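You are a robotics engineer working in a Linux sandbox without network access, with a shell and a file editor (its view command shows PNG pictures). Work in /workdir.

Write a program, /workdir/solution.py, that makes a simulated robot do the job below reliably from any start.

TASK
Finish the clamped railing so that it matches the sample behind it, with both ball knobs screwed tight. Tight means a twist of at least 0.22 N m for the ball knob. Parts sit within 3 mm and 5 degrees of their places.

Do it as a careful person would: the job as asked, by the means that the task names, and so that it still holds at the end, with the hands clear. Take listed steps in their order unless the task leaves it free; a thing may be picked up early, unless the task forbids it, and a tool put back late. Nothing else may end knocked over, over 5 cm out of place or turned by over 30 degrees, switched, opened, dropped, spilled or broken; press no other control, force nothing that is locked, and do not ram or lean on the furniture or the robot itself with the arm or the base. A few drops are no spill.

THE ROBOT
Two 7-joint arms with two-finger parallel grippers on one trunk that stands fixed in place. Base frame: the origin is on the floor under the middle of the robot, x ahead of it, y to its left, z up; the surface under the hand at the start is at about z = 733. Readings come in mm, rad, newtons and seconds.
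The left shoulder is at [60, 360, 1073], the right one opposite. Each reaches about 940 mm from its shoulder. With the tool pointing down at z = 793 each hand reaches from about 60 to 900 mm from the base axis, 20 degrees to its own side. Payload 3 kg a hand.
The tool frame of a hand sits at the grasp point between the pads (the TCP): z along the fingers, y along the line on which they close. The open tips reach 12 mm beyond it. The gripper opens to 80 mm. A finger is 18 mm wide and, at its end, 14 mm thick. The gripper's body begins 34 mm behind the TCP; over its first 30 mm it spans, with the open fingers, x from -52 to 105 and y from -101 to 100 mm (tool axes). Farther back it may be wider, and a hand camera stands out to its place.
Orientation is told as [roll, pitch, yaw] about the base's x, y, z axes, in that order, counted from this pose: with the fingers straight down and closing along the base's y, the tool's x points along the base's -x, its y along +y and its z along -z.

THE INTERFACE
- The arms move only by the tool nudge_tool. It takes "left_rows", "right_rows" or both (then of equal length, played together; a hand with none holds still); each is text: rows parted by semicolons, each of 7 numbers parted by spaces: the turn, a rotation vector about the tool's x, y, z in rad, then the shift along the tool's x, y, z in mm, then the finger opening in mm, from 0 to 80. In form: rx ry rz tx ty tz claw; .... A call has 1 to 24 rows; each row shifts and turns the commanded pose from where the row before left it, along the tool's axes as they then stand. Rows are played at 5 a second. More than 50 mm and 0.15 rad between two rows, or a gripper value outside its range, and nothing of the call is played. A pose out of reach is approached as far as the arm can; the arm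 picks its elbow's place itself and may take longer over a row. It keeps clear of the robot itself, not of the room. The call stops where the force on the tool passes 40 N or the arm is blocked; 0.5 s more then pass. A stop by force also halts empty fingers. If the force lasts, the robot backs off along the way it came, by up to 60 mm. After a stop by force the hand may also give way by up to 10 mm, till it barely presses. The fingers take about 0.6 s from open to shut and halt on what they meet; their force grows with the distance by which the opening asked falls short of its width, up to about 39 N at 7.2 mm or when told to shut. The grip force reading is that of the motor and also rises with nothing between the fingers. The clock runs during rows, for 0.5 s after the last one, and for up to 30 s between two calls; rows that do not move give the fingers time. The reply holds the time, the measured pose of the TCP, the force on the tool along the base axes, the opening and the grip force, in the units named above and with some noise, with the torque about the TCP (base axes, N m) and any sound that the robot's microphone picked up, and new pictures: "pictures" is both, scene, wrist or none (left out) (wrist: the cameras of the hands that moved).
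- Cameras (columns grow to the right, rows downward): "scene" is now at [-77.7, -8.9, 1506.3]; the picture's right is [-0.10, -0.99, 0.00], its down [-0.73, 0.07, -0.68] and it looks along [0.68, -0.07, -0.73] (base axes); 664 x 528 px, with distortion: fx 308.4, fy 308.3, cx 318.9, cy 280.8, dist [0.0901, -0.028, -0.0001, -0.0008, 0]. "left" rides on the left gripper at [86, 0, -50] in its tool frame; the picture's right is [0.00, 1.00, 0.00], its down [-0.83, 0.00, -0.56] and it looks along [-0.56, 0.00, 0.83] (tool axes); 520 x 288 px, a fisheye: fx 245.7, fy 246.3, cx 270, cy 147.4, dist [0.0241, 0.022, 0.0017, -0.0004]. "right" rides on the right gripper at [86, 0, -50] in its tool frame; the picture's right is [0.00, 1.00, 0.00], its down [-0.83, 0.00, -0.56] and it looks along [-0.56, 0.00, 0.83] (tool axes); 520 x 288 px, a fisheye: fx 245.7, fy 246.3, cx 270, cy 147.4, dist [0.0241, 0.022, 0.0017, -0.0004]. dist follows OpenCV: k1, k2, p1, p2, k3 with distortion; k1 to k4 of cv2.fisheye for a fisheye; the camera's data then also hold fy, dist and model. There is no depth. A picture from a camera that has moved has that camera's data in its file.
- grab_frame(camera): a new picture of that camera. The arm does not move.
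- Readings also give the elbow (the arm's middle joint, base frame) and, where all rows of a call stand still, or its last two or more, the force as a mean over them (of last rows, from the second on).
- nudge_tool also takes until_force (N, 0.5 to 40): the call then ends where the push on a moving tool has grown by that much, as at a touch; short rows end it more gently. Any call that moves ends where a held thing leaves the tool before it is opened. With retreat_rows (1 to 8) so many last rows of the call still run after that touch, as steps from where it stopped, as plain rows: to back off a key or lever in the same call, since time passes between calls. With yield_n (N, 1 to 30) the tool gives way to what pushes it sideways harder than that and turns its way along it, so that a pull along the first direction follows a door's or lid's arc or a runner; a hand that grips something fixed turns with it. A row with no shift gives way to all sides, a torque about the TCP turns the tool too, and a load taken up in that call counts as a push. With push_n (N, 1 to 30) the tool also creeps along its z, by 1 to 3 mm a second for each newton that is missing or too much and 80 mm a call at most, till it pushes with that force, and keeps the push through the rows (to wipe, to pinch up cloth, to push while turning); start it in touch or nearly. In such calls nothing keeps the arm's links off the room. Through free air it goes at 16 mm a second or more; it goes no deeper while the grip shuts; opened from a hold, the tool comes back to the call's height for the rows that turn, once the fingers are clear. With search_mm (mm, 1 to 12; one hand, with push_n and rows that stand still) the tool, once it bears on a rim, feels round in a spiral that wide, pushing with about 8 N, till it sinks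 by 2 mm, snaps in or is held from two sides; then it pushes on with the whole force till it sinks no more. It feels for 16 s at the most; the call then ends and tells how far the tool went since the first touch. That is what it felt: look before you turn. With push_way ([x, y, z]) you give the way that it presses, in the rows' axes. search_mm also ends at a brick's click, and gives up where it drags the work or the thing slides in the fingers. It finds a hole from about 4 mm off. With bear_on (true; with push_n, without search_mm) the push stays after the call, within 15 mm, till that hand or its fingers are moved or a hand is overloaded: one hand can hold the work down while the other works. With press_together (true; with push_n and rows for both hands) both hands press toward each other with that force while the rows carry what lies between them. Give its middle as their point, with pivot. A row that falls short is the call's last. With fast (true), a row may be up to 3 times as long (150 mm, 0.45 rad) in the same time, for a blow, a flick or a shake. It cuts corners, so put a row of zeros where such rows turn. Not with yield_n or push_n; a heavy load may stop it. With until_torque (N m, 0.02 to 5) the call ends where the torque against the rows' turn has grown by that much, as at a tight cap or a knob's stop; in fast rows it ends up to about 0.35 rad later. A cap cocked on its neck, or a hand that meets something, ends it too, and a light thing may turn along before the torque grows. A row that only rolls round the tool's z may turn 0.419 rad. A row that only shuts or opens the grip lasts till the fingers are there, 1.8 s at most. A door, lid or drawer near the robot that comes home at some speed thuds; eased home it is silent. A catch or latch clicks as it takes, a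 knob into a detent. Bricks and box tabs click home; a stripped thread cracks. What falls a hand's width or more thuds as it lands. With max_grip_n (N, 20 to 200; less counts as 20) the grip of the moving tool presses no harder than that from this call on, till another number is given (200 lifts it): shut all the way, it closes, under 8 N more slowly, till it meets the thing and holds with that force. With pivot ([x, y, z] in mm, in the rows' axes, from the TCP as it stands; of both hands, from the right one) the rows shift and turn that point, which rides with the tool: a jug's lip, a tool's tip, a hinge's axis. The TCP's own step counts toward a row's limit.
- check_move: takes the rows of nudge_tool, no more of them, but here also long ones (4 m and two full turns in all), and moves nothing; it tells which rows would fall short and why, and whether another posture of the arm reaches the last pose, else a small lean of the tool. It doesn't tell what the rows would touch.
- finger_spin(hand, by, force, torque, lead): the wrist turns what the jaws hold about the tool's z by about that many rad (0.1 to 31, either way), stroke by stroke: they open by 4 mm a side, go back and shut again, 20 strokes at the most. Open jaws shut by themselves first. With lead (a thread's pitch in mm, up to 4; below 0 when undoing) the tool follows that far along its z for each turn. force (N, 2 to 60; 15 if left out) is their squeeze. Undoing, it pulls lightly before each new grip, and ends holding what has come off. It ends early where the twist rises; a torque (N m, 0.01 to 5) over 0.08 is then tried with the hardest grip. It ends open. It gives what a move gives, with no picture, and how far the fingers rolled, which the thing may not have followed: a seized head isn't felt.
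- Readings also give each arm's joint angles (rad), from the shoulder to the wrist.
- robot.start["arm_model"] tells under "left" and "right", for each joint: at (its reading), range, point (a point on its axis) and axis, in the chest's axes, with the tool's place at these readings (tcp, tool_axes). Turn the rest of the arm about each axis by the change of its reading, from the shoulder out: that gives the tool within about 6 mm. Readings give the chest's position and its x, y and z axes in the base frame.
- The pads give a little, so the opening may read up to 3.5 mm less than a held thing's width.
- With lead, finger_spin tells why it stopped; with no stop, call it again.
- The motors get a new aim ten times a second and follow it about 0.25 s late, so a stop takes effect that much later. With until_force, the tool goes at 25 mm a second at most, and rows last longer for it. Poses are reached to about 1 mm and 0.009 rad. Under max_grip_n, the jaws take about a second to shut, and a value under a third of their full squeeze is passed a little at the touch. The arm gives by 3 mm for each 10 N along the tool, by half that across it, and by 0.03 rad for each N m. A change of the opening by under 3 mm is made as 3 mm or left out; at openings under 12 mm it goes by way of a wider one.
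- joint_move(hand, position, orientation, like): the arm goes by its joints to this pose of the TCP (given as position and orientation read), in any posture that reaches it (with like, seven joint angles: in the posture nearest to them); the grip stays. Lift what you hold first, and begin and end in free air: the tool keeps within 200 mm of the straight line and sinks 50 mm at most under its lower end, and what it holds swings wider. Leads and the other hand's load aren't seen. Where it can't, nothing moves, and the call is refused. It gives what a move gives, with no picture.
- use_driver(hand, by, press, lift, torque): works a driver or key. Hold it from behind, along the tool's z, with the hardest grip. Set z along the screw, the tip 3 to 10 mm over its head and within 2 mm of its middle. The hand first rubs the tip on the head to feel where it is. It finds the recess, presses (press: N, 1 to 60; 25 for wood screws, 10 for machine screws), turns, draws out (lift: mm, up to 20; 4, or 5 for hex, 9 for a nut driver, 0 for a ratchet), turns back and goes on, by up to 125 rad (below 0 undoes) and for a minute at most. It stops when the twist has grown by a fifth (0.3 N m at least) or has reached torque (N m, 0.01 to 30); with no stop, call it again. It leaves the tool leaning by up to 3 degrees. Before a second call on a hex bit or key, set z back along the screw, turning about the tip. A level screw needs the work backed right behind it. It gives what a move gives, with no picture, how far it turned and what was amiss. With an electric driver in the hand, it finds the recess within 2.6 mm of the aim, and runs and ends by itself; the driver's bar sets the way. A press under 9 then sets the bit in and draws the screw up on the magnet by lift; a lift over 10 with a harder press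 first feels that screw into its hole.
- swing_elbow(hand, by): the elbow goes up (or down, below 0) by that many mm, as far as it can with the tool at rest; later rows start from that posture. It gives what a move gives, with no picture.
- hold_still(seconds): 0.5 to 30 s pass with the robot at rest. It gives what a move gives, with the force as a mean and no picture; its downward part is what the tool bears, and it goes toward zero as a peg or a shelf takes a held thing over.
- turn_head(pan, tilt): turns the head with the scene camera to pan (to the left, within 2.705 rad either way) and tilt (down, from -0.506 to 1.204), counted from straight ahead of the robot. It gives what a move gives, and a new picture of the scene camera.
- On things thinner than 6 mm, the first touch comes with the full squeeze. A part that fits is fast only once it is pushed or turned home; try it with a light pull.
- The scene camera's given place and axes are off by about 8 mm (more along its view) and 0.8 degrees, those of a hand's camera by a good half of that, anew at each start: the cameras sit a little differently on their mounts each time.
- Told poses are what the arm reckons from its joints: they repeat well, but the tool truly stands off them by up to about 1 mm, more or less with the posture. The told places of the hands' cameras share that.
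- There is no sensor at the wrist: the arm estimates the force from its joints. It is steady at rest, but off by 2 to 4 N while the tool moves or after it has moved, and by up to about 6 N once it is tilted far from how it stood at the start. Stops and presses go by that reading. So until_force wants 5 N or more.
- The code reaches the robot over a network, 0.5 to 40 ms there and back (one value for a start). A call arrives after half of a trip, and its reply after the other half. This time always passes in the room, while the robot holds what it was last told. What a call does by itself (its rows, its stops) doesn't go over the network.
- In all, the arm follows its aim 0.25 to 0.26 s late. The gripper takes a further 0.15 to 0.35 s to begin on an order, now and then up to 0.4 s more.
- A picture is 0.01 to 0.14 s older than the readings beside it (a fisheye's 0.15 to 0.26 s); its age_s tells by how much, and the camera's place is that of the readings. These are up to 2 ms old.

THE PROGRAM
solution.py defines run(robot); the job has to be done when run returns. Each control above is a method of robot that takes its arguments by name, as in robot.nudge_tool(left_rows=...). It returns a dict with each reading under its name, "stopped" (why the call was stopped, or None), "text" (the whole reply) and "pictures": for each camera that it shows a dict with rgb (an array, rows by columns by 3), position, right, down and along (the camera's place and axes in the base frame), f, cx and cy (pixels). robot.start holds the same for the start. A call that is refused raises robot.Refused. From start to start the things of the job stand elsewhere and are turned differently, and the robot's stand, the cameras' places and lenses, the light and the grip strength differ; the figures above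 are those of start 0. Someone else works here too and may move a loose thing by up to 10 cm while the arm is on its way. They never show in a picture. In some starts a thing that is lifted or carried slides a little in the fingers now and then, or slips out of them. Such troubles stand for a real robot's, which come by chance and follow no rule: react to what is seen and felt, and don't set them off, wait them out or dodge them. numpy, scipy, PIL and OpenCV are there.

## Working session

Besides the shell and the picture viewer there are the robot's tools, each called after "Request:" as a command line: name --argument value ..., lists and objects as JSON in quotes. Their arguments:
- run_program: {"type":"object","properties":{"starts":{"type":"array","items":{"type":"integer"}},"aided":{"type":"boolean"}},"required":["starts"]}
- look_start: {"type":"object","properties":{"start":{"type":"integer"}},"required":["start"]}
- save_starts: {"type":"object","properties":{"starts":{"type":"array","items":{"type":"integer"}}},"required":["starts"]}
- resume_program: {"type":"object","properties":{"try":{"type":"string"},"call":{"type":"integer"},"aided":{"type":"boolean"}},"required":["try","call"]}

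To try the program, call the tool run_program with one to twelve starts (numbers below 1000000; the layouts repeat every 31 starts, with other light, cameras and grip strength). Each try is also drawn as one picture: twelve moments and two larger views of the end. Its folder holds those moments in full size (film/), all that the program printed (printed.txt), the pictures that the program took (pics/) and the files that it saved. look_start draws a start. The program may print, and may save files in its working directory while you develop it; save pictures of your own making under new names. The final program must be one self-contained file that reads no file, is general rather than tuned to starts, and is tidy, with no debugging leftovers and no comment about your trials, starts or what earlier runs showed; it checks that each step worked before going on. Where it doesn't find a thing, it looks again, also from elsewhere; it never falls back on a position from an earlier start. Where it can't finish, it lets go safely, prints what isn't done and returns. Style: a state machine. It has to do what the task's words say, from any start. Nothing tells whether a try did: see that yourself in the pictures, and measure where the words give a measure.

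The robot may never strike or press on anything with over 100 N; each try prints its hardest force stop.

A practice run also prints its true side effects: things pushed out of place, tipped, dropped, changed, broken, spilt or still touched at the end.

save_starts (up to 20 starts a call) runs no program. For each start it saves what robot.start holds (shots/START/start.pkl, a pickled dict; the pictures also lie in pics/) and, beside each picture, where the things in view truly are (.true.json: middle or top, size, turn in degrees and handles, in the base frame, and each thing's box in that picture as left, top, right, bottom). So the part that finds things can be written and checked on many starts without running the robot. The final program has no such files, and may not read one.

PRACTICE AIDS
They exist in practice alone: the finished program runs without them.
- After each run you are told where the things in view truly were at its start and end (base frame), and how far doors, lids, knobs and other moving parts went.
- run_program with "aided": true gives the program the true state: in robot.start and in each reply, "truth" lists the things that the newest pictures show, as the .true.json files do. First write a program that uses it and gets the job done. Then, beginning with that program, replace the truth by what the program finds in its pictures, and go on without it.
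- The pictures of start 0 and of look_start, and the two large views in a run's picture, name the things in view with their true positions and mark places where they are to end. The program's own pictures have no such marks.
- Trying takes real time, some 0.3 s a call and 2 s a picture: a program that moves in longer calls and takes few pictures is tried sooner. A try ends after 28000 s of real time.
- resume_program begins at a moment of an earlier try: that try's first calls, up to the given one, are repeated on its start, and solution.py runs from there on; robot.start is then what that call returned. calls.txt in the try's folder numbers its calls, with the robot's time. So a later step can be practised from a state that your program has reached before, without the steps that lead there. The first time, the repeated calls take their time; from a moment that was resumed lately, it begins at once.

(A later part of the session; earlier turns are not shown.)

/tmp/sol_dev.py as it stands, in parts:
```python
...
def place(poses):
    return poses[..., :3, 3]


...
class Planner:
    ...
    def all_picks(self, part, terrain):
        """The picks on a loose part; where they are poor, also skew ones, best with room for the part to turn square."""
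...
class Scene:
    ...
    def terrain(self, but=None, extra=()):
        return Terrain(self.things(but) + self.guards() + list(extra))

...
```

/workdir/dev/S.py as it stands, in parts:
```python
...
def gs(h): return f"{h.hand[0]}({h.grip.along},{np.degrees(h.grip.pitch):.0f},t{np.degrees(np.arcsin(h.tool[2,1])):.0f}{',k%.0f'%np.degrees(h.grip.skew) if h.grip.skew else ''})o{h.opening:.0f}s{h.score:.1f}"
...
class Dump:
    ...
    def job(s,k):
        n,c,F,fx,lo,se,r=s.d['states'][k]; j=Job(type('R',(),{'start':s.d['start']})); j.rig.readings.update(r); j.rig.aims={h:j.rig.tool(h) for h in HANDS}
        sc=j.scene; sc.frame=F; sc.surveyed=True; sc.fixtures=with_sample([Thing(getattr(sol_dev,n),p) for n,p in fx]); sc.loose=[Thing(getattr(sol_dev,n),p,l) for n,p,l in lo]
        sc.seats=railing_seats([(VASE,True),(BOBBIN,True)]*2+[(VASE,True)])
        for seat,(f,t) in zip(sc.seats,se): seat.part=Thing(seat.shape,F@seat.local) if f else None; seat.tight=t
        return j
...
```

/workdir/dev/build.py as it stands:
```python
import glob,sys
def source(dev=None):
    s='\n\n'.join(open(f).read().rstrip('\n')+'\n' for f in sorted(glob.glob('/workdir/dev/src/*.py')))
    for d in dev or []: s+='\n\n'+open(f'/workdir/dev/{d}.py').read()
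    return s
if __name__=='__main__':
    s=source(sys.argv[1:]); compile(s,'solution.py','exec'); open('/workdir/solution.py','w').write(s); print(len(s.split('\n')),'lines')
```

```bash
cd /workdir; cat dev/src/10*.py
```

```text
# ---------------------------------------------------------------- the job, as a state machine

class Job:
    """Each state does a step, checks it and returns the next state; a Setback leads to recover."""
    MOST_SETBACKS, MOST_STEPS, MOST_VAIN_SURVEYS = 30, 70, 3
    HOVER, PRESS_DEPTH = 12.0, 2.5
    PECKS = np.array([(0, 0), (0, 0), (3.5, 0), (-3.5, 0), (0, 3.5), (0, -3.5)])
    SLIPS = grid((0, -10, 10), (0, -0.2, 0.2, -0.45, 0.45, -0.8, 0.8, -1.2, 1.2, -1.6, 1.6))[1:]
    TIGHT_TWIST, THREAD_PITCH = 0.35, 1.25

    def __init__(self, robot):
        self.rig = Rig(robot)
        self.scene, self.planner = Scene(self.rig), Planner(self.rig.arms)
        self.tactics = Tactics(self.scene, self.planner)
        self.step = self.held = self.helper = None
        self.setbacks = self.steps_taken = self.vain_surveys = 0

    # ------------------------------------------------------------ looking

    def study(self):
        """Finds the frame, calibrates the cameras on it, reads the sample and finds the parts."""
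        self.scene.park()
        self.scene.locate()
        views = self.scene.table_views(close_ups=True)
        self.scene.calibrate(views)
        self.scene.read_pattern(views)
        self.scene.take_stock(views)
        return self.survey if self.scene.missing() else self.choose

    def survey(self):
        """Looks over the table again, and from other distances as long as a part is missing."""
        self.scene.park()
        views = []
        for distance in (330, 240, 440):
            views += self.scene.table_views(distance=distance)
            self.scene.take_stock(views)
            if not self.scene.missing():
                break
        return self.choose

    def choose(self):
        scene, rig = self.scene, self.rig
        scene.park()
        self.step = self.helper = None
        self.steps_taken += 1
        if self.steps_taken > self.MOST_STEPS:
            return self.give_up
        view = rig.look("scene")
        if not self.vain_surveys and any(scene.gone(thing, [view]) for thing in scene.loose + scene.fitted()):
            self.vain_surveys += 1
            return self.survey
        for seat in scene.seats:
            if seat.shape is KNOB and seat.part and not seat.tight:
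                return self.return_to_knob
        if not scene.open_seats():
            return self.finish
        terrain = scene.terrain()
        for step in self.tactics.steps():
            if self.feasible(step, terrain):
                self.step, self.vain_surveys = step, 0
                return self.pick if step.stroke is None else self.shove
        self.vain_surveys += 1
        return self.survey if self.vain_surveys <= self.MOST_VAIN_SURVEYS else self.give_up

    def feasible(self, step, terrain):
        """Whether the arm can do a step, from where it is or else after it has swung round to face the part."""
        rig, hold = self.rig, step.hold
        stops = approach_stops(hold.tool)
        if step.stroke is not None:
            stops += [*shifted(hold.tool, step.stroke), shifted(hold.tool, step.stroke[-1] + 93 * UP)]
        for step.start in (None, rig.facing(hold.hand, hold.tool)):
            if rig.reaches(hold.hand, stops, terrain, opening=hold.opening, start=step.start):
                return True
        return False

    # ------------------------------------------------------------ taking hold

    def home_in(self):
        """Brings the hand to just over its hold, correcting it by two pictures; gives the hold's tool pose."""
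        scene, rig, part, hold = self.scene, self.rig, self.step.part, self.step.hold
        hand, tool, planned = hold.hand, hold.tool, part.pose
        if self.step.start:
            rig.swing(hand, *self.step.start)
        if not rig.travel(hand, approach_stops(tool)[0], scene.terrain(), opening=hold.opening):
            raise Setback(f"there is no way to the {part.shape.name}")
        views = []
        for options in ({"until_force": 15}, {}):
            views.append(rig.look(hand))
            near_by = [other for other in scene.loose if np.linalg.norm(place(other.pose) - place(tool)) < 250]
            if not scene.refit(part, views) or any(scene.gone(other, views[-1:]) for other in near_by):
                raise Setback(f"the {part.shape.name}, or a thing beside it, is no longer where it was")
            if apart(part.shape, part.pose, planned) > 8:
                return None
            tool = aligning(part.shape, planned, part.pose) @ hold.tool
            if rig.glide(hand, approach_stops(tool)[1], **options):
                raise Setback(f"the hand met something over the {part.shape.name}")
        return tool

    def pick(self):
        rig, part, hold = self.rig, self.step.part, self.step.hold
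        hand, tool = hold.hand, self.home_in()
        if tool is None:
            return self.choose
        self.planner.failed.append(tool)
        if rig.glide(hand, tool, until_force=10) and rig.miss(hand, tool) > 4:
            raise Setback(f"the fingers met something beside the {part.shape.name}")
        rig.grip(hand, *np.arange(hold.opening, hold.grip.width, -5), 0)
        if not rig.holding(hand):
            raise Setback(f"the fingers shut beside the {part.shape.name}")
        self.scene.loose.remove(part)
        self.held = inverse(hold.tool) @ hold.part_pose
        high, near, _ = approach_stops(rig.aims[hand])
        stopped = rig.glide(hand, near, until_force=20) or rig.glide(hand, high)
        if stopped:
            raise Setback(f"the {part.shape.name} did not come up: {stopped}")
        self.measure(self.own_views())
        self.planner.failed.pop()
        return self.carry

    def shove(self):
        """Presses on a baluster with shut fingertips and moves them: it slides lengthwise and rolls crosswise."""
        scene, rig, step, part = self.scene, self.rig, self.step, self.step.part
        hand, tool = step.hold.hand, self.home_in()
        if tool is None:
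            return self.choose
        self.planner.failed.append(tool)
        part.shoves += 1
        rig.glide(hand, shifted(tool, 5 * UP), until_force=15)
        if not rig.glide(hand, shifted(tool, -11 * UP), (1.5, 0.05), until_force=8) or rig.miss(hand, tool) > 5:
            raise Setback(f"the fingertips did not find the top of the {part.shape.name}")
        start, arm = shifted(rig.aims[hand], -self.PRESS_DEPTH * UP), rig.arms[hand]
        course = arm.course(shifted(start, np.vstack([np.zeros(3), step.stroke, step.stroke[-1] + 12 * UP])))
        rig.play(hand, [start, *arm.poses(steps_along(course, 4, 0.05))], until_force=20)
        share = np.linalg.norm((place(rig.aims[hand]) - place(start))[:2]) / np.linalg.norm(step.stroke[-1])
        self.rise(hand, 83)
        before, views = part.pose, [rig.look(hand)]
        for lag in (0.9, 0.5, 0):
            part.pose = shifted(before, lag * share * step.shift)
            if scene.refit(part, views, (14, 8, 5, 3, 2), 0.2):
                if apart(part.shape, part.pose, before) > 3:
                    self.planner.failed.pop()
                return self.choose
        raise Setback(f"the {part.shape.name} did not follow the fingertips")

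    def own_views(self):
        """A picture of the held part by the hand's camera; of one held askew, also by the head's."""
        hold = self.step.hold
        return [self.rig.look(name) for name in [hold.hand] + ["scene"] * bool(hold.grip.skew)]

    def measure(self, views):
        """Finds how the held part lies in the hand, also after it has slid or swung; False if the views don't tell."""
        part, hold = self.step.part, self.step.hold
        self.check_held()
        tool, others = views[0].told @ inverse(self.rig.mounts[hold.hand]), self.scene.things()
        ball, skew = part.shape is KNOB, hold.grip.skew
        shift, twist = [1.5, 0.7, 0.3 if ball else 1.5], [0.008, 0.015 if ball else 0.05, 0.1 if skew else 0.008]

        def fitted(slide, swing, roll):
            guess = tool @ pose(rotation=turn([0, swing, roll])) @ self.held @ pose(slide * np.eye(3)[2 * part.shape.round])
            return fit_shape(part.shape, guess, views, others, grip_prior(tool, guess, shift, twist), (8, 5, 3, 2))

        best = max((fitted(0, 0, roll) for roll in np.unique(skew * np.array([0, -0.5, -1, 0.5]))), key=lambda fit: fit.count)
        for slide, swing in self.SLIPS:
            if best.support < 0.72 and not ball:
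                fit = fitted(slide, swing, 0)
                best = fit if fit.support > max(0.6, best.support + 0.1) and fit.count > 1.2 * best.count else best
        seen = best.support > 0.55 and best.error < 3 and not (ball and apart(KNOB, best.pose, tool @ self.held) > 4)
        if seen:
            self.held = inverse(tool) @ best.pose
        part.pose = tool @ self.held
        return seen

    def check_held(self):
        if not self.rig.holding(self.step.hold.hand):
            raise Setback(f"the {self.step.part.shape.name} has left the fingers")

    # ------------------------------------------------------------ putting down

    def grip_in_use(self):
        width = self.rig.width(self.step.hold.hand) + 1
        return replace(self.step.hold.grip, tool=inverse(self.held), width=width, merit=0)

    def carry(self):
        """Takes the part over its seat; if it has none or cannot get there, over a free spot of the table."""
        rig, step, terrain = self.rig, self.step, self.scene.terrain()
        hand, shape, grip = step.hold.hand, step.part.shape, self.grip_in_use()
        load = carried(self.held, shape.cloud)

        def goes_to(goal, lift, tries):
            for hold in self.planner.holds(shape, goal, terrain, [grip], [hand], tries):
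                over = shifted(hold.tool, lift * UP)
                if rig.reaches(hand, [over, hold.tool], terrain, load):
                    step.hold = replace(hold, grip=step.hold.grip)
                    return rig.travel(hand, over, terrain, load)
            return False

        if step.seat and goes_to(self.scene.frame @ step.seat.local, step.seat.entry + self.HOVER, 12):
            return self.fit
        step.seat = None
        stations = self.planner.way_stations(step.part, [replace(step.hold, grip=grip)], self.tactics.next_fits(step.part),
                                             self.scene.frame, self.tactics.finished_terrain(step.part))
        for _, spot in stations:
            if goes_to(spot, 30, 2):
                return self.lay_down
        raise Setback(f"there is no place for the {shape.name}")

    def straighten(self, goal, lift):
        """Moves the hand so that the part hangs lift mm over a pose; gives how far it was off."""
        rig, part, hand = self.rig, self.step.part, self.step.hold.hand
        over = shifted(goal, lift * UP)
        change, off = aligning(part.shape, part.pose, over), apart(part.shape, part.pose, over)
        aim = change @ rig.aims[hand]
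        if not self.scene.terrain().room(carried(shifted(aim, -lift * UP), BODY_CLOUD)):
            raise Setback(f"the {part.shape.name} lies too far askew in the fingers")
        if off > 0.5 and rig.glide(hand, aim):
            raise Setback(f"the {part.shape.name} met something")
        part.pose = rig.tool(hand) @ self.held
        return off

    def lower(self, height, force):
        """Lowers the part till it bears; gives how far it then is over a height."""
        rig, part, hand = self.rig, self.step.part, self.step.hold.hand
        rig.glide(hand, shifted(rig.aims[hand], (height - 3 - part.pose[2, 3]) * UP), (5, 0.05), until_force=force)
        self.check_held()
        part.pose = rig.tool(hand) @ self.held
        return part.pose[2, 3] - height

    def let_go(self):
        rig, hand = self.rig, self.step.hold.hand
        rig.grip(hand, rig.width(hand) + 4, max(self.step.hold.opening, rig.width(hand) + 7))
        self.held = None
        high, near, _ = approach_stops(rig.aims[hand])
        if rig.glide(hand, near, until_force=15) or rig.glide(hand, high):
            raise Setback("the hand caught on something as it left")

    def lay_down(self):
        scene, rig, part, hold = self.scene, self.rig, self.step.part, self.step.hold
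        self.measure(self.own_views())
        self.straighten(hold.part_pose, 30)
        if self.lower(hold.part_pose[2, 3], 8) > 12:
            raise Setback(f"something is in the way under the {part.shape.name}")
        self.let_go()
        part.pose, part.laid = hold.part_pose, True
        scene.loose.append(part)
        if not scene.refit(part, [rig.look(hold.hand)]):
            raise Setback(f"the {part.shape.name} did not stay where it was laid")
        return self.choose

    # ------------------------------------------------------------ fitting

    def close_views(self):
        """Pictures of the part in work by the working hand and, where it finds a place to look from, the other."""
        scene, rig, part, hand = self.scene, self.rig, self.step.part, self.step.hold.hand
        views, tool = [rig.look(hand)], rig.tool(hand)
        if self.helper:
            views.append(rig.look(self.helper))
        elif view := scene.side_view(other_hand(hand), part, hand_boxes(tool, 40), tool[:3, 1]):
            self.helper = other_hand(hand)
            views.append(view)
        return scene.anchor(views, None if part in scene.fitted() else part)

    def fit(self):
        """Lines the part up over its seat by sight and lowers it; tries again, and beside, if it stays high."""
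        rig, part, seat, hand = self.rig, self.step.part, self.step.seat, self.step.hold.hand
        lift, across = seat.entry + self.HOVER, unit(rig.aims[hand][:3, 1] * [1, 1, 0])
        for peck in self.PECKS @ np.array([np.cross(across, UP), across]):
            goal = shifted(self.step.hold.part_pose, peck)
            for _ in range(3):
                part.pose = rig.tool(hand) @ self.held
                seen = self.measure(self.close_views())
                if self.straighten(goal, lift) < 5 or not seen:
                    break
            above = self.lower(goal[2, 3], 15 if part.shape is RAIL else 10)
            if part.shape is KNOB and self.on_stud(above):
                return self.screw
            if part.shape is not KNOB and above < 5.5:
                return self.release
            self.rise(hand, goal[2, 3] + lift - (rig.tool(hand) @ self.held)[2, 3])
        raise Setback(f"the {part.shape.name} does not go into its place")

    def on_stud(self, above):
        """Whether the knob has sunk onto the start of its thread; where it bears on the stud's rim, it feels for it."""
        rig, hand = self.rig, self.step.hold.hand
        if not 9 <= above < 17:
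            return 3 < above < 9
        before = place(rig.tool(hand))[2]
        felt = rig.play(hand, [], push_n=10, search_mm=5)
        self.check_held()
        return "sank" in (felt or "") and 2 < above - before + place(rig.tool(hand))[2] < 11.5

    def rise(self, hand, height):
        """Lifts a hand gently; as the force reading jumps when a load comes off, one stop does not end it."""
        goal = shifted(self.rig.aims[hand], height * UP)
        if all(self.rig.glide(hand, goal, until_force=20) for _ in range(3)):
            raise Setback(f"the {hand} hand is caught")

    def confirm(self):
        """Checks by sight that the part sits in its seat."""
        part = self.step.part
        fit = fit_shape(part.shape, part.pose, self.close_views(), self.scene.things(part), near_prior(part.pose, 2, 0.02), (8, 5, 3, 2))
        if fit.support < 0.55 or apart(part.shape, fit.pose, part.pose) > 4:
            raise Setback(f"the {part.shape.name} does not sit in its place")

    def release(self):
        part, seat = self.step.part, self.step.seat
        self.let_go()
        seat.part, part.pose = part, self.scene.frame @ seat.local
        self.confirm()
        return self.choose

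    def screw(self):
        """Turns the knob down its stud till the twist has twice reached the mark."""
        rig, part, seat, hand = self.rig, self.step.part, self.step.seat, self.step.hold.hand
        seat.part, part.pose, self.held = part, self.scene.frame @ seat.local, None
        marks = 0
        for _ in range(10):
            reply = rig.call("finger_spin", hand=hand, by=14, force=15, torque=self.TIGHT_TWIST, lead=self.THREAD_PITCH)
            rig.settle_aim(hand, rig.tool(hand))
            rig.openings[hand] = rig.width(hand)
            why = reply["stopped"] or ""
            marks = marks + 1 if "torque asked" in why else 0
            if marks == 2 or "nothing" in why:
                break
        self.let_go()
        self.confirm()
        if marks < 2:
            raise Setback("the ball knob does not come tight")
        seat.tight = True
        return self.choose

    def return_to_knob(self):
        """Takes a hand back to a knob that is on its stud but not known to be tight."""
        scene, rig = self.scene, self.rig
        seat = next(seat for seat in scene.seats if seat.shape is KNOB and seat.part and not seat.tight)
        for hold in self.planner.holds(KNOB, seat.part.pose, scene.terrain(seat.part), fitting_grips(seat)):
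            if rig.reaches(hold.hand, approach_stops(hold.tool), scene.terrain()):
                self.step = Step(seat.part, hold, seat)
                high, _, tool = approach_stops(hold.tool)
                rig.travel(hold.hand, high, scene.terrain(), opening=hold.opening)
                if rig.glide(hold.hand, tool, until_force=10):
                    raise Setback("the fingers met something beside the ball knob")
                return self.screw
        raise Setback("there is no way back to the ball knob")

    # ------------------------------------------------------------ ending

    def finish(self):
        print("The railing is finished and both ball knobs are tight.")
        return None

    def recover(self, setback):
        print(f"Setback: {setback}.")
        self.setbacks += 1
        if not self.scene.seats:
            return self.study if self.setbacks < 3 else self.give_up
        return self.back_off

    def back_off(self):
        """Puts down what the hand still holds, opens it and lifts it clear."""
        rig, step = self.rig, self.step
        if step:
            hand = step.hold.hand
            rig.grip(hand, rig.openings[hand])
            if self.held is not None and rig.holding(hand):
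                step.part.troubles += 1
                if step.part.troubles <= 3:
                    self.rise(hand, 40)
                    if self.helper:
                        rig.park(self.helper, self.scene.terrain())
                    step.seat = self.helper = None
                    self.measure(self.own_views())
                    return self.carry if step.part.troubles == 1 else self.set_free
                rig.glide(hand, shifted(rig.aims[hand], -400 * UP), until_force=8)
            self.step = self.held = None
            rig.grip(hand, max(rig.width(hand) + 10, 30))
            high, near, _ = approach_stops(rig.aims[hand])
            rig.glide(hand, near, until_force=20) or rig.glide(hand, high, until_force=20)
        return self.survey if self.setbacks < self.MOST_SETBACKS else self.give_up

    def set_free(self):
        """Lowers a part that hangs badly onto a free spot of the table, as it hangs."""
        rig, part, hand, terrain = self.rig, self.step.part, self.step.hold.hand, self.scene.terrain()
        load, start = carried(self.held, part.shape.cloud), rig.aims[hand]
        lowest = carried(start, np.concatenate([load, hand_cloud(80)]))[:, 2].min()
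        spots, room = self.planner.free_spots(part.shape, part.shape in PRESSES, self.scene.frame, terrain)
        shifts = np.unique(place(spots[room == room.max(initial=0)]), axis=0) - place(start @ self.held)
        shifts[:, 2] = TABLE + 4 - lowest
        for shift in sorted(shifts, key=np.linalg.norm)[:40]:
            over, down = shifted(start, shift + 60 * UP), shifted(start, shift)
            if terrain.room(carried(down, np.concatenate([load, hand_cloud(80)]))) and rig.reaches(hand, [over, down], terrain, load):
                rig.travel(hand, over, terrain, load)
                rig.glide(hand, shifted(down, -7 * UP), (5, 0.05), until_force=8)
                self.let_go()
                return self.survey
        raise Setback(f"there is no free spot for the {part.shape.name}")

    def give_up(self):
        seats = self.scene.seats
        left = [f"a {seat.shape.name} is not in its place" for seat in seats if not seat.part]
        left += ["a ball knob is not tight" for seat in seats if seat.shape is KNOB and seat.part and not seat.tight]
        print("Not done: " + ("; ".join(left) if seats else "the frame and the sample were not made out") + ".")
        try:
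            self.scene.park()
        except Setback as setback:
            print(f"The hands are not both clear: {setback}.")
        return None


def run(robot):
    job = Job(robot)
    state = job.study
    while state:
        try:
            state = state()
        except Setback as setback:
            state = job.recover(setback)
```

```bash
cd /workdir; cat dev/lg.sh; cat dev/sb.sh; cat runs/025_start2/printed.txt | tail -40; wc -l runs/025_start2/log.txt
```

```text
# lg.sh run fromcall tocall
awk -v a=$2 -v b=$3 '{match($0,/c[0-9]+\]/); c=substr($0,RSTART+1,RLENGTH-2)+0; if($0~/ fitted /){if(c==last)next; last=c}; if(c>=a&&c<=b)print}' /workdir/runs/$1/log.txt | grep -v ' anchor ' | sed 's/stopped in row//; s/the force on the tool.*got/FORCE/; s/; the commanded pose is now the measured one//; s/   */ /g; s/nudge_tool //; s/it sank and bears again, or is held from two sides/SANK/; s/ (left hand)//; s/ (right hand)//' | cut -c1-${4:-170}
# sb.sh run lines-before : context of each setback
grep -B${2:-4} SETBACK /workdir/runs/$1/log.txt | sed 's/stopped in row//; s/the force on the tool.*got/FORCE/; s/; the commanded pose is now the measured one//; s/   */ /g' | cut -c1-${3:-150}
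Setback: the right hand did not get there: stopped in row 8 (right hand): the held thing left the tool; the commanded pose is now the measured one.
Setback: the left hand did not get there: stopped in row 11 (left hand): the held thing left the tool; the commanded pose is now the measured one.
Not done: a ball knob is not in its place.
240 runs/025_start2/log.txt
```

```bash
cd /workdir; bash dev/lg.sh 025_start2 150 400 170 | tail -110
```

```text
[319s c155] fit#41 fitted BOBBIN [56] sup 0.94 n 63 err 0.9 moved [-0.1 -0.5 0.4] 1.2
[319s c155] CARRY
[323s c156] FIT teal baluster [ 760.2 -410.2 923.5] r(71,90,t0)o50s2.4 seat 
[327s c159] fit#44 fitted BOBBIN [57, 58] sup 0.89 n 179 err 0.4 moved [-0.3 -0.2 0.1] 0.9
[331s c161] lower -> -0.0
[331s c161] RELEASE
[337s c166] fit#47 confirm BOBBIN [59, 60] sup 0.92 n 193 err 0.5 moved [-1.1 0.3 -1.1] 1.7
[337s c166] CHOOSE
[346s c169] PICK teal baluster [ 829.9 -410.2 828.7] r(71,90,t-0)o50s2.5 seat 
[351s c171] fit#48 refit BOBBIN [62] sup 0.89 n 65 err 0.6 moved [ 0.2 -0.5 -0. ] 0.6
[354s c173] fit#49 refit BOBBIN [62, 63] sup 0.93 n 150 err 0.4 moved [-0.2 -0. -0.1] 0.4
[365s c179] fit#50 fitted BOBBIN [64] sup 0.96 n 82 err 0.9 moved [ 0.4 0.1 -0.3] 0.7
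[365s c179] CARRY
[367s c180] right {} -> 8: the held thing left the tool [ 672. -372.5 996.4] F [ 1.5 -2.2 -1.3] w 0.0 
[367s c180] SETBACK the right hand did not get there: 8: the held thing left the tool
[367s c180] BACK_OFF
[376s c184] SURVEY
[412s c203] CHOOSE
[412s c204] PICK teal baluster [ 577.3 -403.4 747.5] r(71,30,t0)o40s1.2 seat 
[420s c206] fit#51 refit BOBBIN [73] sup 0.88 n 117 err 0.3 moved [ 1. -0.1 -0. ] 1.0
[424s c208] fit#52 refit BOBBIN [73, 74] sup 0.91 n 214 err 0.3 moved [-0.3 -0.2 0.1] 0.8
[434s c214] fit#53 fitted BOBBIN [75] sup 0.94 n 66 err 0.5 moved [ 0.6 -0.5 0.2] 1.9
[434s c214] CARRY
[446s c215] FIT teal baluster [ 578.3 -403.9 842.6] r(71,30,t0)o31s-1.0 seat 
[453s c219] fit#56 fitted BOBBIN [76, 77] sup 0.68 n 83 err 0.4 moved [-0.1 -0. -0. ] 0.3
[457s c221] right {'until_force': 10} -> 5: FORCE [785.4 -46. 930.7] F [ 3.1 2.4 -0.3] w 24.8 
[457s c221] lower -> 13.7
[459s c224] fit#91 fitted BOBBIN [78, 79] sup 0.70 n 85 err 0.4 moved [-0.2 -0.1 0.1] 0.9
[464s c226] lower -> 0.4
[464s c226] RELEASE
[471s c231] fit#126 confirm BOBBIN [80, 81] sup 0.80 n 66 err 0.8 moved [ 0.3 0.4 -0.7] 1.2
[471s c231] CHOOSE
[483s c235] PICK top rail [ 643.5 -100.2 746.6] r(0,0,t0)o70s2.2 seat 
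[488s c237] fit#127 refit RAIL [83] sup 1.00 n 122 err 2.5 moved [ 0.4 0.5 -0. ] 0.8
[491s c239] fit#128 refit RAIL [83, 84] sup 1.00 n 174 err 1.8 moved [-0.2 -0.1 -0.1] 0.4
[502s c245] fit#129 fitted RAIL [85] sup 1.00 n 26 err 1.5 moved [ 0.1 -0. -0.2] 0.4
[502s c245] CARRY
[505s c246] FIT top rail [ 644.5 -100. 841.5] r(0,0,t-0)o71s2.3 seat 
[511s c250] fit#132 fitted RAIL [86, 87] sup 1.00 n 66 err 0.6 moved [-0.1 -0.8 -0.2] 1.2
[515s c252] lower -> -0.1
[515s c252] RELEASE
[522s c257] fit#135 confirm RAIL [88, 89] sup 0.90 n 130 err 1.0 moved [ 0.1 0.2 -0.5] 1.3
[522s c257] CHOOSE
[533s c261] PICK ball knob [ 619.8 -459.4 761.4] r(0,90,t-0)o63s2.8 seat 
[536s c263] fit#136 refit KNOB [91] sup 1.00 n 53 err 0.4 moved [ 0.7 -0.3 0. ] 0.8
[540s c265] fit#137 refit KNOB [91, 92] sup 0.99 n 107 err 0.3 moved [-0.1 0.3 0.1] 0.4
[550s c271] fit#138 fitted KNOB [93] sup 0.91 n 21 err 0.4 moved [ 0.6 -0.2 0. ] 0.9
[550s c271] CARRY
[554s c272] FIT ball knob [ 619.6 -458.6 855.8] r(0,90,t-0)o62s2.5 seat 
[558s c275] fit#141 fitted KNOB [94, 95] sup 1.00 n 28 err 0.4 moved [-0.9 0.1 -0. ] 0.9
[562s c277] right {'until_force': 10} -> 7: FORCE [ 789.4 -278.6 982.9] F [ 1.6 -1.8 -1.1] w 37.1 
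[562s c277] lower -> 7.2
[562s c277] SCREW
[615s c278] finger_spin right {'by': 14, 'force': 15, 'torque': 0.35, 'lead': 1.25} -> None [ 789.9 -278.7 979.9] F [ 1. 0.1 -0.9] w 57.4 13.998 
[679s c279] finger_spin right {'by': 14, 'force': 15, 'torque': 0.35, 'lead': 1.25} -> None [ 789.5 -278. 976.9] F [ 1.1 -0.2 -1.3] w 57.4 13.998 
[741s c280] finger_spin right {'by': 14, 'force': 15, 'torque': 0.35, 'lead': 1.25} -> the twist at the wrist rose to the torque asked for [ 790.3 -278. 976. ] F [ 0.8 -0
[808s c281] finger_spin right {'by': 14, 'force': 15, 'torque': 0.35, 'lead': 1.25} -> None [ 787.8 -278.5 976.2] F [ 0.7 0.2 -1.7] w 58.5 6.789 
[847s c282] finger_spin right {'by': 14, 'force': 15, 'torque': 0.35, 'lead': 1.25} -> the twist at the wrist rose to the torque asked for [ 790. -278.4 976.3] F [ 2.1 0.
[860s c283] finger_spin right {'by': 14, 'force': 15, 'torque': 0.35, 'lead': 1.25} -> the twist at the wrist rose to the torque asked for [ 790.1 -278.5 976.2] F [ 0.6 -
[866s c288] fit#144 confirm KNOB [96, 97] sup 1.00 n 52 err 0.7 moved [-0.3 0.1 -0.8] 0.9
[866s c288] CHOOSE
[874s c291] PICK ball knob [ 580.6 -359.5 761. ] r(0,90,t0)o63s2.8 
[880s c293] fit#145 refit KNOB [99] sup 1.00 n 53 err 0.4 moved [ 0.6 -0.5 -0. ] 0.8
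[883s c295] fit#146 refit KNOB [99, 100] sup 0.99 n 107 err 0.3 moved [0.1 0.1 0.4] 0.4
[894s c301] fit#147 fitted KNOB [101] sup 0.91 n 20 err 0.4 moved [-0.6 -0. -0. ] 0.8
[894s c301] CARRY
[897s c302] LAY_DOWN ball knob [ 580.8 -359.5 857.3] r(0,90,t0)o62s2.5 
[897s c303] fit#148 fitted KNOB [102] sup 0.95 n 21 err 0.4 moved [-0.1 0. 0. ] 0.2
[900s c305] right {'until_force': 8} -> 8: FORCE [ 500.8 -259.8 764.1] F [ 1.2 -2.5 -0.7] w 37.2 
[900s c305] lower -> 1.3
[907s c309] fit#149 refit KNOB [103] sup 1.00 n 51 err 0.4 moved [ 1.2 0.4 -0. ] 1.3
[907s c309] CHOOSE
[910s c311] PICK ball knob [ 501.2 -260.1 760.8] l(0,90,t-0)o63s2.8 seat 
[917s c314] fit#150 refit KNOB [105] sup 0.96 n 52 err 0.4 moved [-0.9 0.3 0. ] 1.0
[920s c316] fit#151 refit KNOB [105, 106] sup 0.98 n 110 err 0.3 moved [ 0.2 -0.2 0.5] 0.6
[930s c322] fit#152 fitted KNOB [107] sup 0.80 n 20 err 0.4 moved [-0.6 0.5 -0.1] 0.9
[930s c322] CARRY
[933s c323] left {} -> 11: the held thing left the tool [662.2 -70.3 960. ] F [ 0.8 -2.6 -1.1] w 0.0 
[933s c323] SETBACK the left hand did not get there: 11: the held thing left the tool
[933s c323] BACK_OFF
[942s c327] SURVEY
[978s c344] CHOOSE
[978s c345] SURVEY
[1018s c363] CHOOSE
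[1018s c364] SURVEY
[1055s c380] CHOOSE
[1055s c381] SURVEY
[1094s c398] CHOOSE
[1094s c399] GIVE_UP
```

```bash
cd /workdir; ls runs/025_start2; ls runs/025_start2/film | head -30; cat dev/S.py; cat dev/t50.py; cat dev/tail_log.py
```

```text
calls.txt
dump.pkl
film
film.png
log.txt
pics
printed.txt
solution.py
00_0s.png
01_42s.png
02_94s.png
03_154s.png
04_246s.png
05_316s.png
06_471s.png
07_615s.png
08_860s.png
09_980s.png
10_1024s.png
11_1097s.png
import sys,pickle,json,time,glob; sys.path.insert(0,'/workdir/dev')
import build
import os
open(f'/tmp/sol_dev{os.getpid()}','w').write(build.source()); os.replace(f'/tmp/sol_dev{os.getpid()}','/tmp/sol_dev.py'); sys.dont_write_bytecode=True; sys.path.insert(0,'/tmp')
from sol_dev import *
import sol_dev
np.set_printoptions(suppress=True,linewidth=200,precision=2)
NOBOX=solids([])
def overlay(view,items,boxes=(),sc=3,crop=None,reach=2.5):
    im=np.clip(view.rgb*150,0,255); im=(255*(im/255)**0.75).astype(np.uint8)[...,::-1]
    im=cv2.resize(im,None,fx=sc,fy=sc,interpolation=cv2.INTER_CUBIC); allp=[]
    for shape,at in items:
        e=find_edges(view,shape,at,boxes,reach)
        if not len(e.points): continue
        px=view.project(carried(at,e.points))[0]; allp.append(px)
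        for p,t,w,d in zip(px,e.targets,e.weights,e.due):
            cv2.circle(im,tuple(((p+.5)*sc).astype(int)),1,(0,255,0) if w>.3 else (0,0,255) if d else (255,128,0),-1)
            if w>.3: cv2.line(im,tuple(((p+.5)*sc).astype(int)),tuple(((t+.5)*sc).astype(int)),(0,255,255),1)
    if crop is not None and allp:
        p=np.concatenate(allp); a=np.maximum(p.min(0)-crop,0)*sc; b=(p.max(0)+crop)*sc; im=im[int(a[1]):int(b[1]),int(a[0]):int(b[0])]
    return im[::-1,::-1].copy() if view.fisheye else im
def sheet(ims,path='/workdir/dev/a.png',W=1900):
    rows=[];cur=[];w=0
    for i in ims:
        if cur and w+i.shape[1]>W: rows.append(cur);cur=[];w=0
        cur.append(i); w+=i.shape[1]+4
    rows.append(cur); out=[]
    for r in rows:
        H=max(i.shape[0] for i in r); x=np.hstack([cv2.copyMakeBorder(i,0,H-i.shape[0]+4,0,4,0) for i in r]); out.append(x)
    Wm=max(o.shape[1] for o in out); cv2.imwrite(path,np.vstack([cv2.copyMakeBorder(o,0,0,0,Wm-o.shape[1],0) for o in out]))
def true_thing(t):
    n=t['name']; c=np.array(t['centre'],float); yaw=np.radians(t['yaw']); tilt=np.radians(t['tilt'])
    if n=='top rail': return Thing(RAIL,pose(c,yawed(yaw)))
    R=yawed(yaw)@turn([tilt,0,0])
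    if n.startswith('ball'): return Thing(KNOB,pose(c+4*R[:,2],R))
    return Thing(VASE if n.startswith('brown') else BOBBIN,pose(c,R))
def start(s): return pickle.load(open(f'/workdir/shots/{s}/start.pkl','rb'))
def arms_of(st):
    chest=pose(st['chest position'],np.array(st['chest axes']).T)
    return {h:Arm(st['arm_model'][h],chest) for h in HANDS}
def truth(s):
    d={}
    for c in('scene','left','right'):
        for t in json.load(open(f'/workdir/shots/{s}/pics/000_{c}.true.json'))['things']: d[tuple(t['centre'])]=t
    ts=list(d.values()); te=sorted([x['centre'] for x in ts if x['name'].startswith('teal')])
    x0,y0=te[0][0]+30,te[0][1]+310
    F=pose([x0,y0,769],yawed(np.pi/2))
    parts=[true_thing(t) for t in ts if t['name'].split()[0] in('brown','teal','top','ball')]
    fixed=[Thing(FRAME,F),Thing(LONG_RACK,pose([x0,y0+310,743])),Thing(SHORT_RACK,pose([x0+5,y0-310,743])),Thing(SAMPLE,pose([x0+260,y0,827],yawed(np.pi/2)))]
    return F,parts,fixed
def load_views(s):
    f=sorted(glob.glob(f'/workdir/runs/*_start{s}/views.pkl'))[-1]; d=pickle.load(open(f,'rb'))
    class R: start=d['start']
    rig=Rig(R); out=[]
    for t,n,p,b,r in d['views']: rig.readings.update(r); out.append((t,n,rig.view(n,p),r))
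    return rig,out
def found(s):
    return [Thing(getattr(sol_dev,n),p) for n,p in pickle.load(open(f'/tmp/found{s}.pkl','rb'))]
def gs(h): return f"{h.hand[0]}({h.grip.along},{np.degrees(h.grip.pitch):.0f},t{np.degrees(np.arcsin(h.tool[2,1])):.0f}{',k%.0f'%np.degrees(h.grip.skew) if h.grip.skew else ''})o{h.opening:.0f}s{h.score:.1f}"
def with_sample(th):
    sm=[t for t in th if t.shape is SAMPLE]
    if sm and not any(t.shape is VASE and np.linalg.norm(place(t.pose)-place(sm[0].pose))<200 and upright(t.pose) and t.pose[2,3]>880 for t in th):
        th=th+[Thing(sh,sm[0].pose@pose([x,0,75])) for x,sh in zip(SLOT_X,[VASE,BOBBIN,VASE,BOBBIN,VASE])]
    return th
def things_of(b):
    if isinstance(b,list): return [Thing(getattr(sol_dev,n),p) for n,p in b]
    P,H=b; out=[]; i=0
    while i<len(H):
        if np.allclose(H[i],VASE.halves[0],atol=.3):
            sh=VASE if H[i+2,2]>25 else BOBBIN; n=8 if sh is VASE else 9
        else:
            sh=next(sh for sh in(FRAME,SAMPLE,KNOB,RAIL,LONG_RACK,SHORT_RACK) if len(H)-i>=len(sh.halves) and np.allclose(H[i:i+len(sh.halves)],sh.halves,atol=1)); n=len(sh.halves)
        out.append(Thing(sh,P[i]@inverse(sh.middles[0]))); i+=n
    return with_sample(out)
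class Dump:
    def __init__(s,run):
        f=sorted(glob.glob(f'/workdir/runs/*{run}/dump.pkl'))[-1]; s.d=pickle.load(open(f,'rb')); s.cams={}
        for n,(w,o) in s.d['cams'].items(): c=s.cams[n]=Camera(np.ones(6),w); c.adjust(o)
    def view(s,k):
        n,p,png,told,b=s.d['views'][k]; return View(dict(p,rgb=cv2.imdecode(png,1)),told,s.cams[n],b)
    def fit(s,k):
        n,g,p,vs,b=s.d['fits'][k]; b=things_of(b); return getattr(sol_dev,n),g,p,[s.view(i) for i in vs],b
    def show(s,*ks,sc=1.8,crop=None,guess=False):
        ims=[]
        for k in ks:
            sh,g,p,vs,b=s.fit(k); ims+=[overlay(v,[(sh,g if guess else p)],b,sc=sc,crop=crop) for v in vs]
        sheet(ims)
    def job(s,k):
        n,c,F,fx,lo,se,r=s.d['states'][k]; j=Job(type('R',(),{'start':s.d['start']})); j.rig.readings.update(r); j.rig.aims={h:j.rig.tool(h) for h in HANDS}
        sc=j.scene; sc.frame=F; sc.surveyed=True; sc.fixtures=with_sample([Thing(getattr(sol_dev,n),p) for n,p in fx]); sc.loose=[Thing(getattr(sol_dev,n),p,l) for n,p,l in lo]
        sc.seats=railing_seats([(VASE,True),(BOBBIN,True)]*2+[(VASE,True)])
        for seat,(f,t) in zip(sc.seats,se): seat.part=Thing(seat.shape,F@seat.local) if f else None; seat.tight=t
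        return j
def offline_job(s):
    j=Job(type('R',(),{'start':start(s)})); th=found(s); sc=j.scene; sc.frame=th[0].pose; sc.surveyed=True
    sc.fixtures=[t for t in th if t.shape in(FRAME,SAMPLE,LONG_RACK,SHORT_RACK)]; sc.loose=[t for t in th if t not in sc.fixtures]; sc.fixtures=with_sample(sc.fixtures)
    sc.seats=railing_seats([(VASE,True),(BOBBIN,True)]*2+[(VASE,True)]); return j
def teleport(j,h,tool,q=None):
    r=j.rig; q=r.arms[h].solve(tool[None])[0][0] if q is None else q
    r.readings.update({h+'_position':place(tool),h+'_orientation':Rotation.from_matrix(axes(tool)@TOOL_DOWN).as_euler('xyz'),h+'_joint angles':q}); r.aims[h]=tool
# offline dry run of the whole plan (no physics)
from S import *
def dry(s,seed):
    j=offline_job(s); sc,rig=j.scene,j.rig; out=[]; hist=[]; nm={VASE:'VASE',BOBBIN:'BOBBIN',KNOB:'KNOB',RAIL:'RAIL'}; t0=time.time()
    rng=np.random.default_rng(seed); sc.loose=[]
    for seat in sc.seats: seat.part=Thing(seat.shape,sc.frame@seat.local)
    sc.seats[-1-seed%2].part=None
    while True:
        x,y=place(sc.frame)[:2]+rng.uniform([-330,-430],[150,430]); p=resting(KNOB,x,y,rng.uniform(0,6.28),True)
        if sc.terrain().room(footprint(KNOB,p))>0: break
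    sc.loose=[Thing(KNOB,p)]; out.append(f'{(place(p)-place(sc.frame))[:2].round()} yaw {np.degrees(np.arctan2(p[1,2],p[0,2])):.0f}')
    def travel(hand,goal,terrain,load=None,opening=None):
        p=rig.route(hand,goal,terrain,load,opening)
        if p is None: return False
        teleport(j,hand,goal,rig.arms[hand].follow(rig.joints(hand),p)[-1]); return True
    rig.travel=travel
    for it in range(8):
        for h in HANDS: teleport(j,h,rig.rest_pose(h)); rig.readings[h+'_gripper_width']=80
        if not sc.open_seats(): out.append('DONE'); break
        hist.append([(nm[t.shape],t.pose,t.laid) for t in sc.loose]); pickle.dump(hist,open(f'/tmp/hist{s}.pkl','wb'))
        T=sc.terrain(); step=next((x for st in j.tactics.steps() for x in (st,replace(st,elbow_up=True)) if j.feasible(x,T)),None)
        if step is None: out.append('STUCK'); break
        if os.environ.get('V'): print('  ',out[-1:],f'{time.time()-t0:.0f}s',flush=True)
        j.step=step; h=step.hold; tag=step.part.shape.name[:2]+gs(h); out+=['^']*step.elbow_up
        if step.stroke is not None: step.part.pose=shifted(step.part.pose,step.shift); step.part.shoves+=1; out.append(f'SHOVE{step.shift[:2].round()}'+tag); continue
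        travel(h.hand,approach_stops(h.tool)[0],T); step.elbow_up and teleport(j,h.hand,rig.aims[h.hand],rig.arms[h.hand].with_elbow_up(rig.joints(h.hand))); sc.loose.remove(step.part); j.held=inverse(h.tool)@h.part_pose; rig.readings[h.hand+'_gripper_width']=h.grip.width-1
        want=step.seat
        try: n=j.carry().__name__
        except Setback as e: out.append(tag+'!!'+str(e)); break
        if n=='fit': step.seat.part=step.part; step.part.pose=sc.frame@step.seat.local; out.append((tag if h.score<1 or step.hold.score<0.5 else tag[:3])+(f'>{step.hold.score:.1f}' if step.hold.score<0.5 else '>'))
        else: step.part.pose=step.hold.part_pose; step.part.laid=True; sc.loose.append(step.part); out.append((tag if 1 else 0)+('_NOSEAT' if want else '_')+('U' if upright(step.part.pose) else 'L'))
    print(s,' '.join(out),f'{time.time()-t0:.0f}s',flush=True)
for k in range(int(sys.argv[1]),int(sys.argv[2])): dry(k%31,k)
import pickle as _pk, time as _tm
np.set_printoptions(suppress=True,linewidth=200,precision=1)
_LOG=[]; _V=[]; _J={}
_init=Rig.__init__
def _init2(self,robot): _J['start']=robot.start; _init(self,robot)
Rig.__init__=_init2
def _log(*a):
    t=_J['job'].rig.readings.get('time_s',0) if 'job' in _J else 0
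    with open('log.txt','a') as f: f.write(f"[{t:.0f}s c{_J.get('calls',0)}] "+' '.join(str(x) for x in a)+'\n')
def _gs(h): return f"{h.hand[0]}({h.grip.along},{np.degrees(h.grip.pitch):.0f},t{np.degrees(np.arcsin(h.tool[2,1])):.0f}{',k%.0f'%np.degrees(h.grip.skew) if h.grip.skew else ''})o{h.opening:.0f}s{h.score:.1f}"
_NAMES={FRAME:'FRAME',SAMPLE:'SAMPLE',VASE:'VASE',BOBBIN:'BOBBIN',KNOB:'KNOB',RAIL:'RAIL',LONG_RACK:'LONG_RACK',SHORT_RACK:'SHORT_RACK'}
_call=Rig.call
def _call2(self,control,**a):
    _J['calls']=_J.get('calls',0)+1
    r=_call(self,control,**a)
    if r.get('stopped') or control=='finger_spin' or r.get('sound') or r.get('sounds'):
        h=a.get('hand') or ('left' if 'left_rows' in a else 'right')
        _log('   ',control,h,{k:v for k,v in a.items() if 'rows' not in k and k!='hand'},'->',r.get('stopped'),np.array(r[h+'_position']),'F',np.array(r[h+'_contact_force']),'w',r[h+'_gripper_width'],r.get('fingers rolled',''),r.get('sound',''),r.get('sounds',''))
    return r
Rig.call=_call2
_view=Rig.view
def _view2(self,name,picture):
    v=_view(self,name,picture); v.index=len(_V)
    _V.append((name,{k:x for k,x in picture.items() if k!='rgb'},cv2.imencode('.png',np.asarray(picture['rgb']))[1],v.told,v.robot_boxes)); return v
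Rig.view=_view2
_FITS=[]
_fit=fit_shape
def fit_shape(shape,guess,views,boxes,prior,*a,**k):
    f=_fit(shape,guess,views,boxes,prior,*a,**k)
    import sys; who=sys._getframe(1).f_code.co_name
    if who in('refit','fitted','confirm','anchor','calibrate'):
        _FITS.append((_NAMES[shape],guess,f.pose,[v.index for v in views],[(_NAMES[t.shape],t.pose) for t in boxes]))
        _log(f'      fit#{len(_FITS)-1}',who,_NAMES[shape],[v.index for v in views],f'sup {f.support:.2f} n {f.count} err {f.error:.1f} moved',place(f.pose)-place(guess),f'{apart(shape,f.pose,guess):.1f}')
    return f
_gone=Scene.gone
def _gone2(self,thing,views):
    g=_gone(self,thing,views)
    if g: _FITS.append((_NAMES[thing.shape],thing.pose,thing.pose,[v.index for v in views],[(_NAMES[t.shape],t.pose) for t in self.things(thing)])); _log(f'      GONE fit#{len(_FITS)-1}',thing.shape.name,place(thing.pose),[v.index for v in views])
    return g
Scene.gone=_gone2
_glide=Rig.glide
def _glide2(self,hand,goal,*a,**k):
    import sys; r=_glide(self,hand,goal,*a,**k)
    if sys._getframe(1).f_code.co_name=='shove': _log('      glide',place(goal),'at',place(self.tool(hand)),'F',self.force(hand))
    return r
Rig.glide=_glide2
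_hi=Job.home_in
def _hi2(self):
    r=_hi(self); h=self.step.hold.hand; q=self.rig.joints(h); a=self.rig.arms[h]
    if self.step.stroke is not None or self.step.start: _log('    q',np.round(q,2).tolist(),'solve',np.round(a.solve(self.rig.tool(h)[None])[0][0],2).tolist())
    return r
Job.home_in=_hi2
_lower=Job.lower
def _lower2(self,*a):
    r=_lower(self,*a); _log('    lower ->',round(r,1)); return r
Job.lower=_lower2
def run(robot):
    job,first=restore(robot) if 'restore' in globals() else (Job(robot),'study')
    _J['job']=job; state=getattr(job,first); states=[]
    try:
        while state:
            n=state.__name__; st=job.step; t0=_tm.process_time()
            _log(n.upper(),*((st.part.shape.name,place(st.part.pose),_gs(st.hold),'seat' if st.seat else '','SWING' if st.start else '',(st.stroke[-1],st.shift) if st.stroke is not None else '') if st and n in('pick','shove','fit','lay_down') else ()))
            sc=job.scene; states.append((n,_J.get('calls',0),sc.frame,[(_NAMES[t.shape],t.pose) for t in sc.fixtures],[(_NAMES[t.shape],t.pose,t.laid) for t in sc.loose],[(s.part is not None,s.tight) for s in sc.seats],{k:x for k,x in job.rig.readings.items() if k not in('pictures','text')}))
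            try: state=state()
            except Setback as e: _log('SETBACK',e); state=job.recover(e)
            if _tm.process_time()-t0>15: _log(f'    cpu {_tm.process_time()-t0:.0f}')
    finally:
        _pk.dump({'views':_V,'fits':_FITS,'states':states,'cams':{n:(c.white,c.offset) for n,c in job.rig.cameras.items()},'start':dict(job.rig.readings,**_J['start'])},open('dump.pkl','wb'))
```

View /workdir/runs/025_start2/film/11_1097s.png

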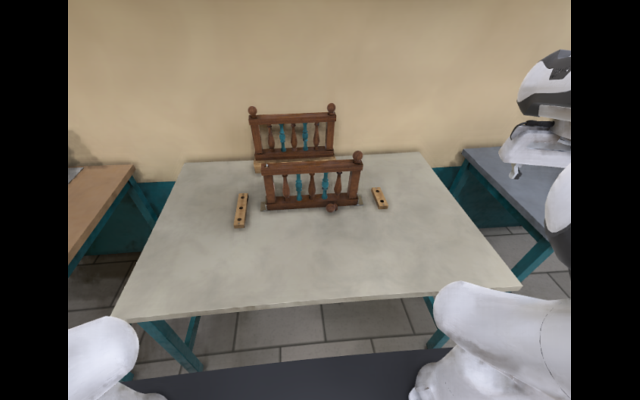

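```bash
cd /workdir/dev; export OMP_NUM_THREADS=1 OPENBLAS_NUM_THREADS=1; cat > t53.py <<'E'
from S import *
D=Dump('025_start2')
st=D.d['states']
for k,s in enumerate(st[-9:]): print(len(st)-9+k,s[0],s[1],[(n,place(p).round(1),p[:3,2].round(2)) for n,p,l in s[4]])
j=D.job(len(st)-2)
print(place(j.scene.frame))
for p in j.scene.loose:
    T=j.scene.terrain(p)
    print([gs(h) for h in j.planner.all_picks(p,T)])
E
python3 t53.py
```

```text
53 survey 327 []
54 choose 344 [('KNOB', array([ 735.9, -175.9,  752.9]), array([-0.36,  0.91,  0.19]))]
55 survey 345 [('KNOB', array([ 735.9, -175.9,  752.9]), array([-0.36,  0.91,  0.19]))]
56 choose 363 [('KNOB', array([ 735.9, -175.9,  753.1]), array([-0.34,  0.92,  0.19]))]
57 survey 364 [('KNOB', array([ 735.9, -175.9,  753.1]), array([-0.34,  0.92,  0.19]))]
58 choose 380 [('KNOB', array([ 735.3, -175.4,  753. ]), array([-0.37,  0.91,  0.19]))]
59 survey 381 [('KNOB', array([ 735.3, -175.4,  753. ]), array([-0.37,  0.91,  0.19]))]
60 choose 398 [('KNOB', array([ 735.7, -175.4,  752.8]), array([-0.37,  0.91,  0.19]))]
61 give_up 399 [('KNOB', array([ 735.7, -175.4,  752.8]), array([-0.37,  0.91,  0.19]))]
[ 789.93 -100.3   769.48]
[]
```

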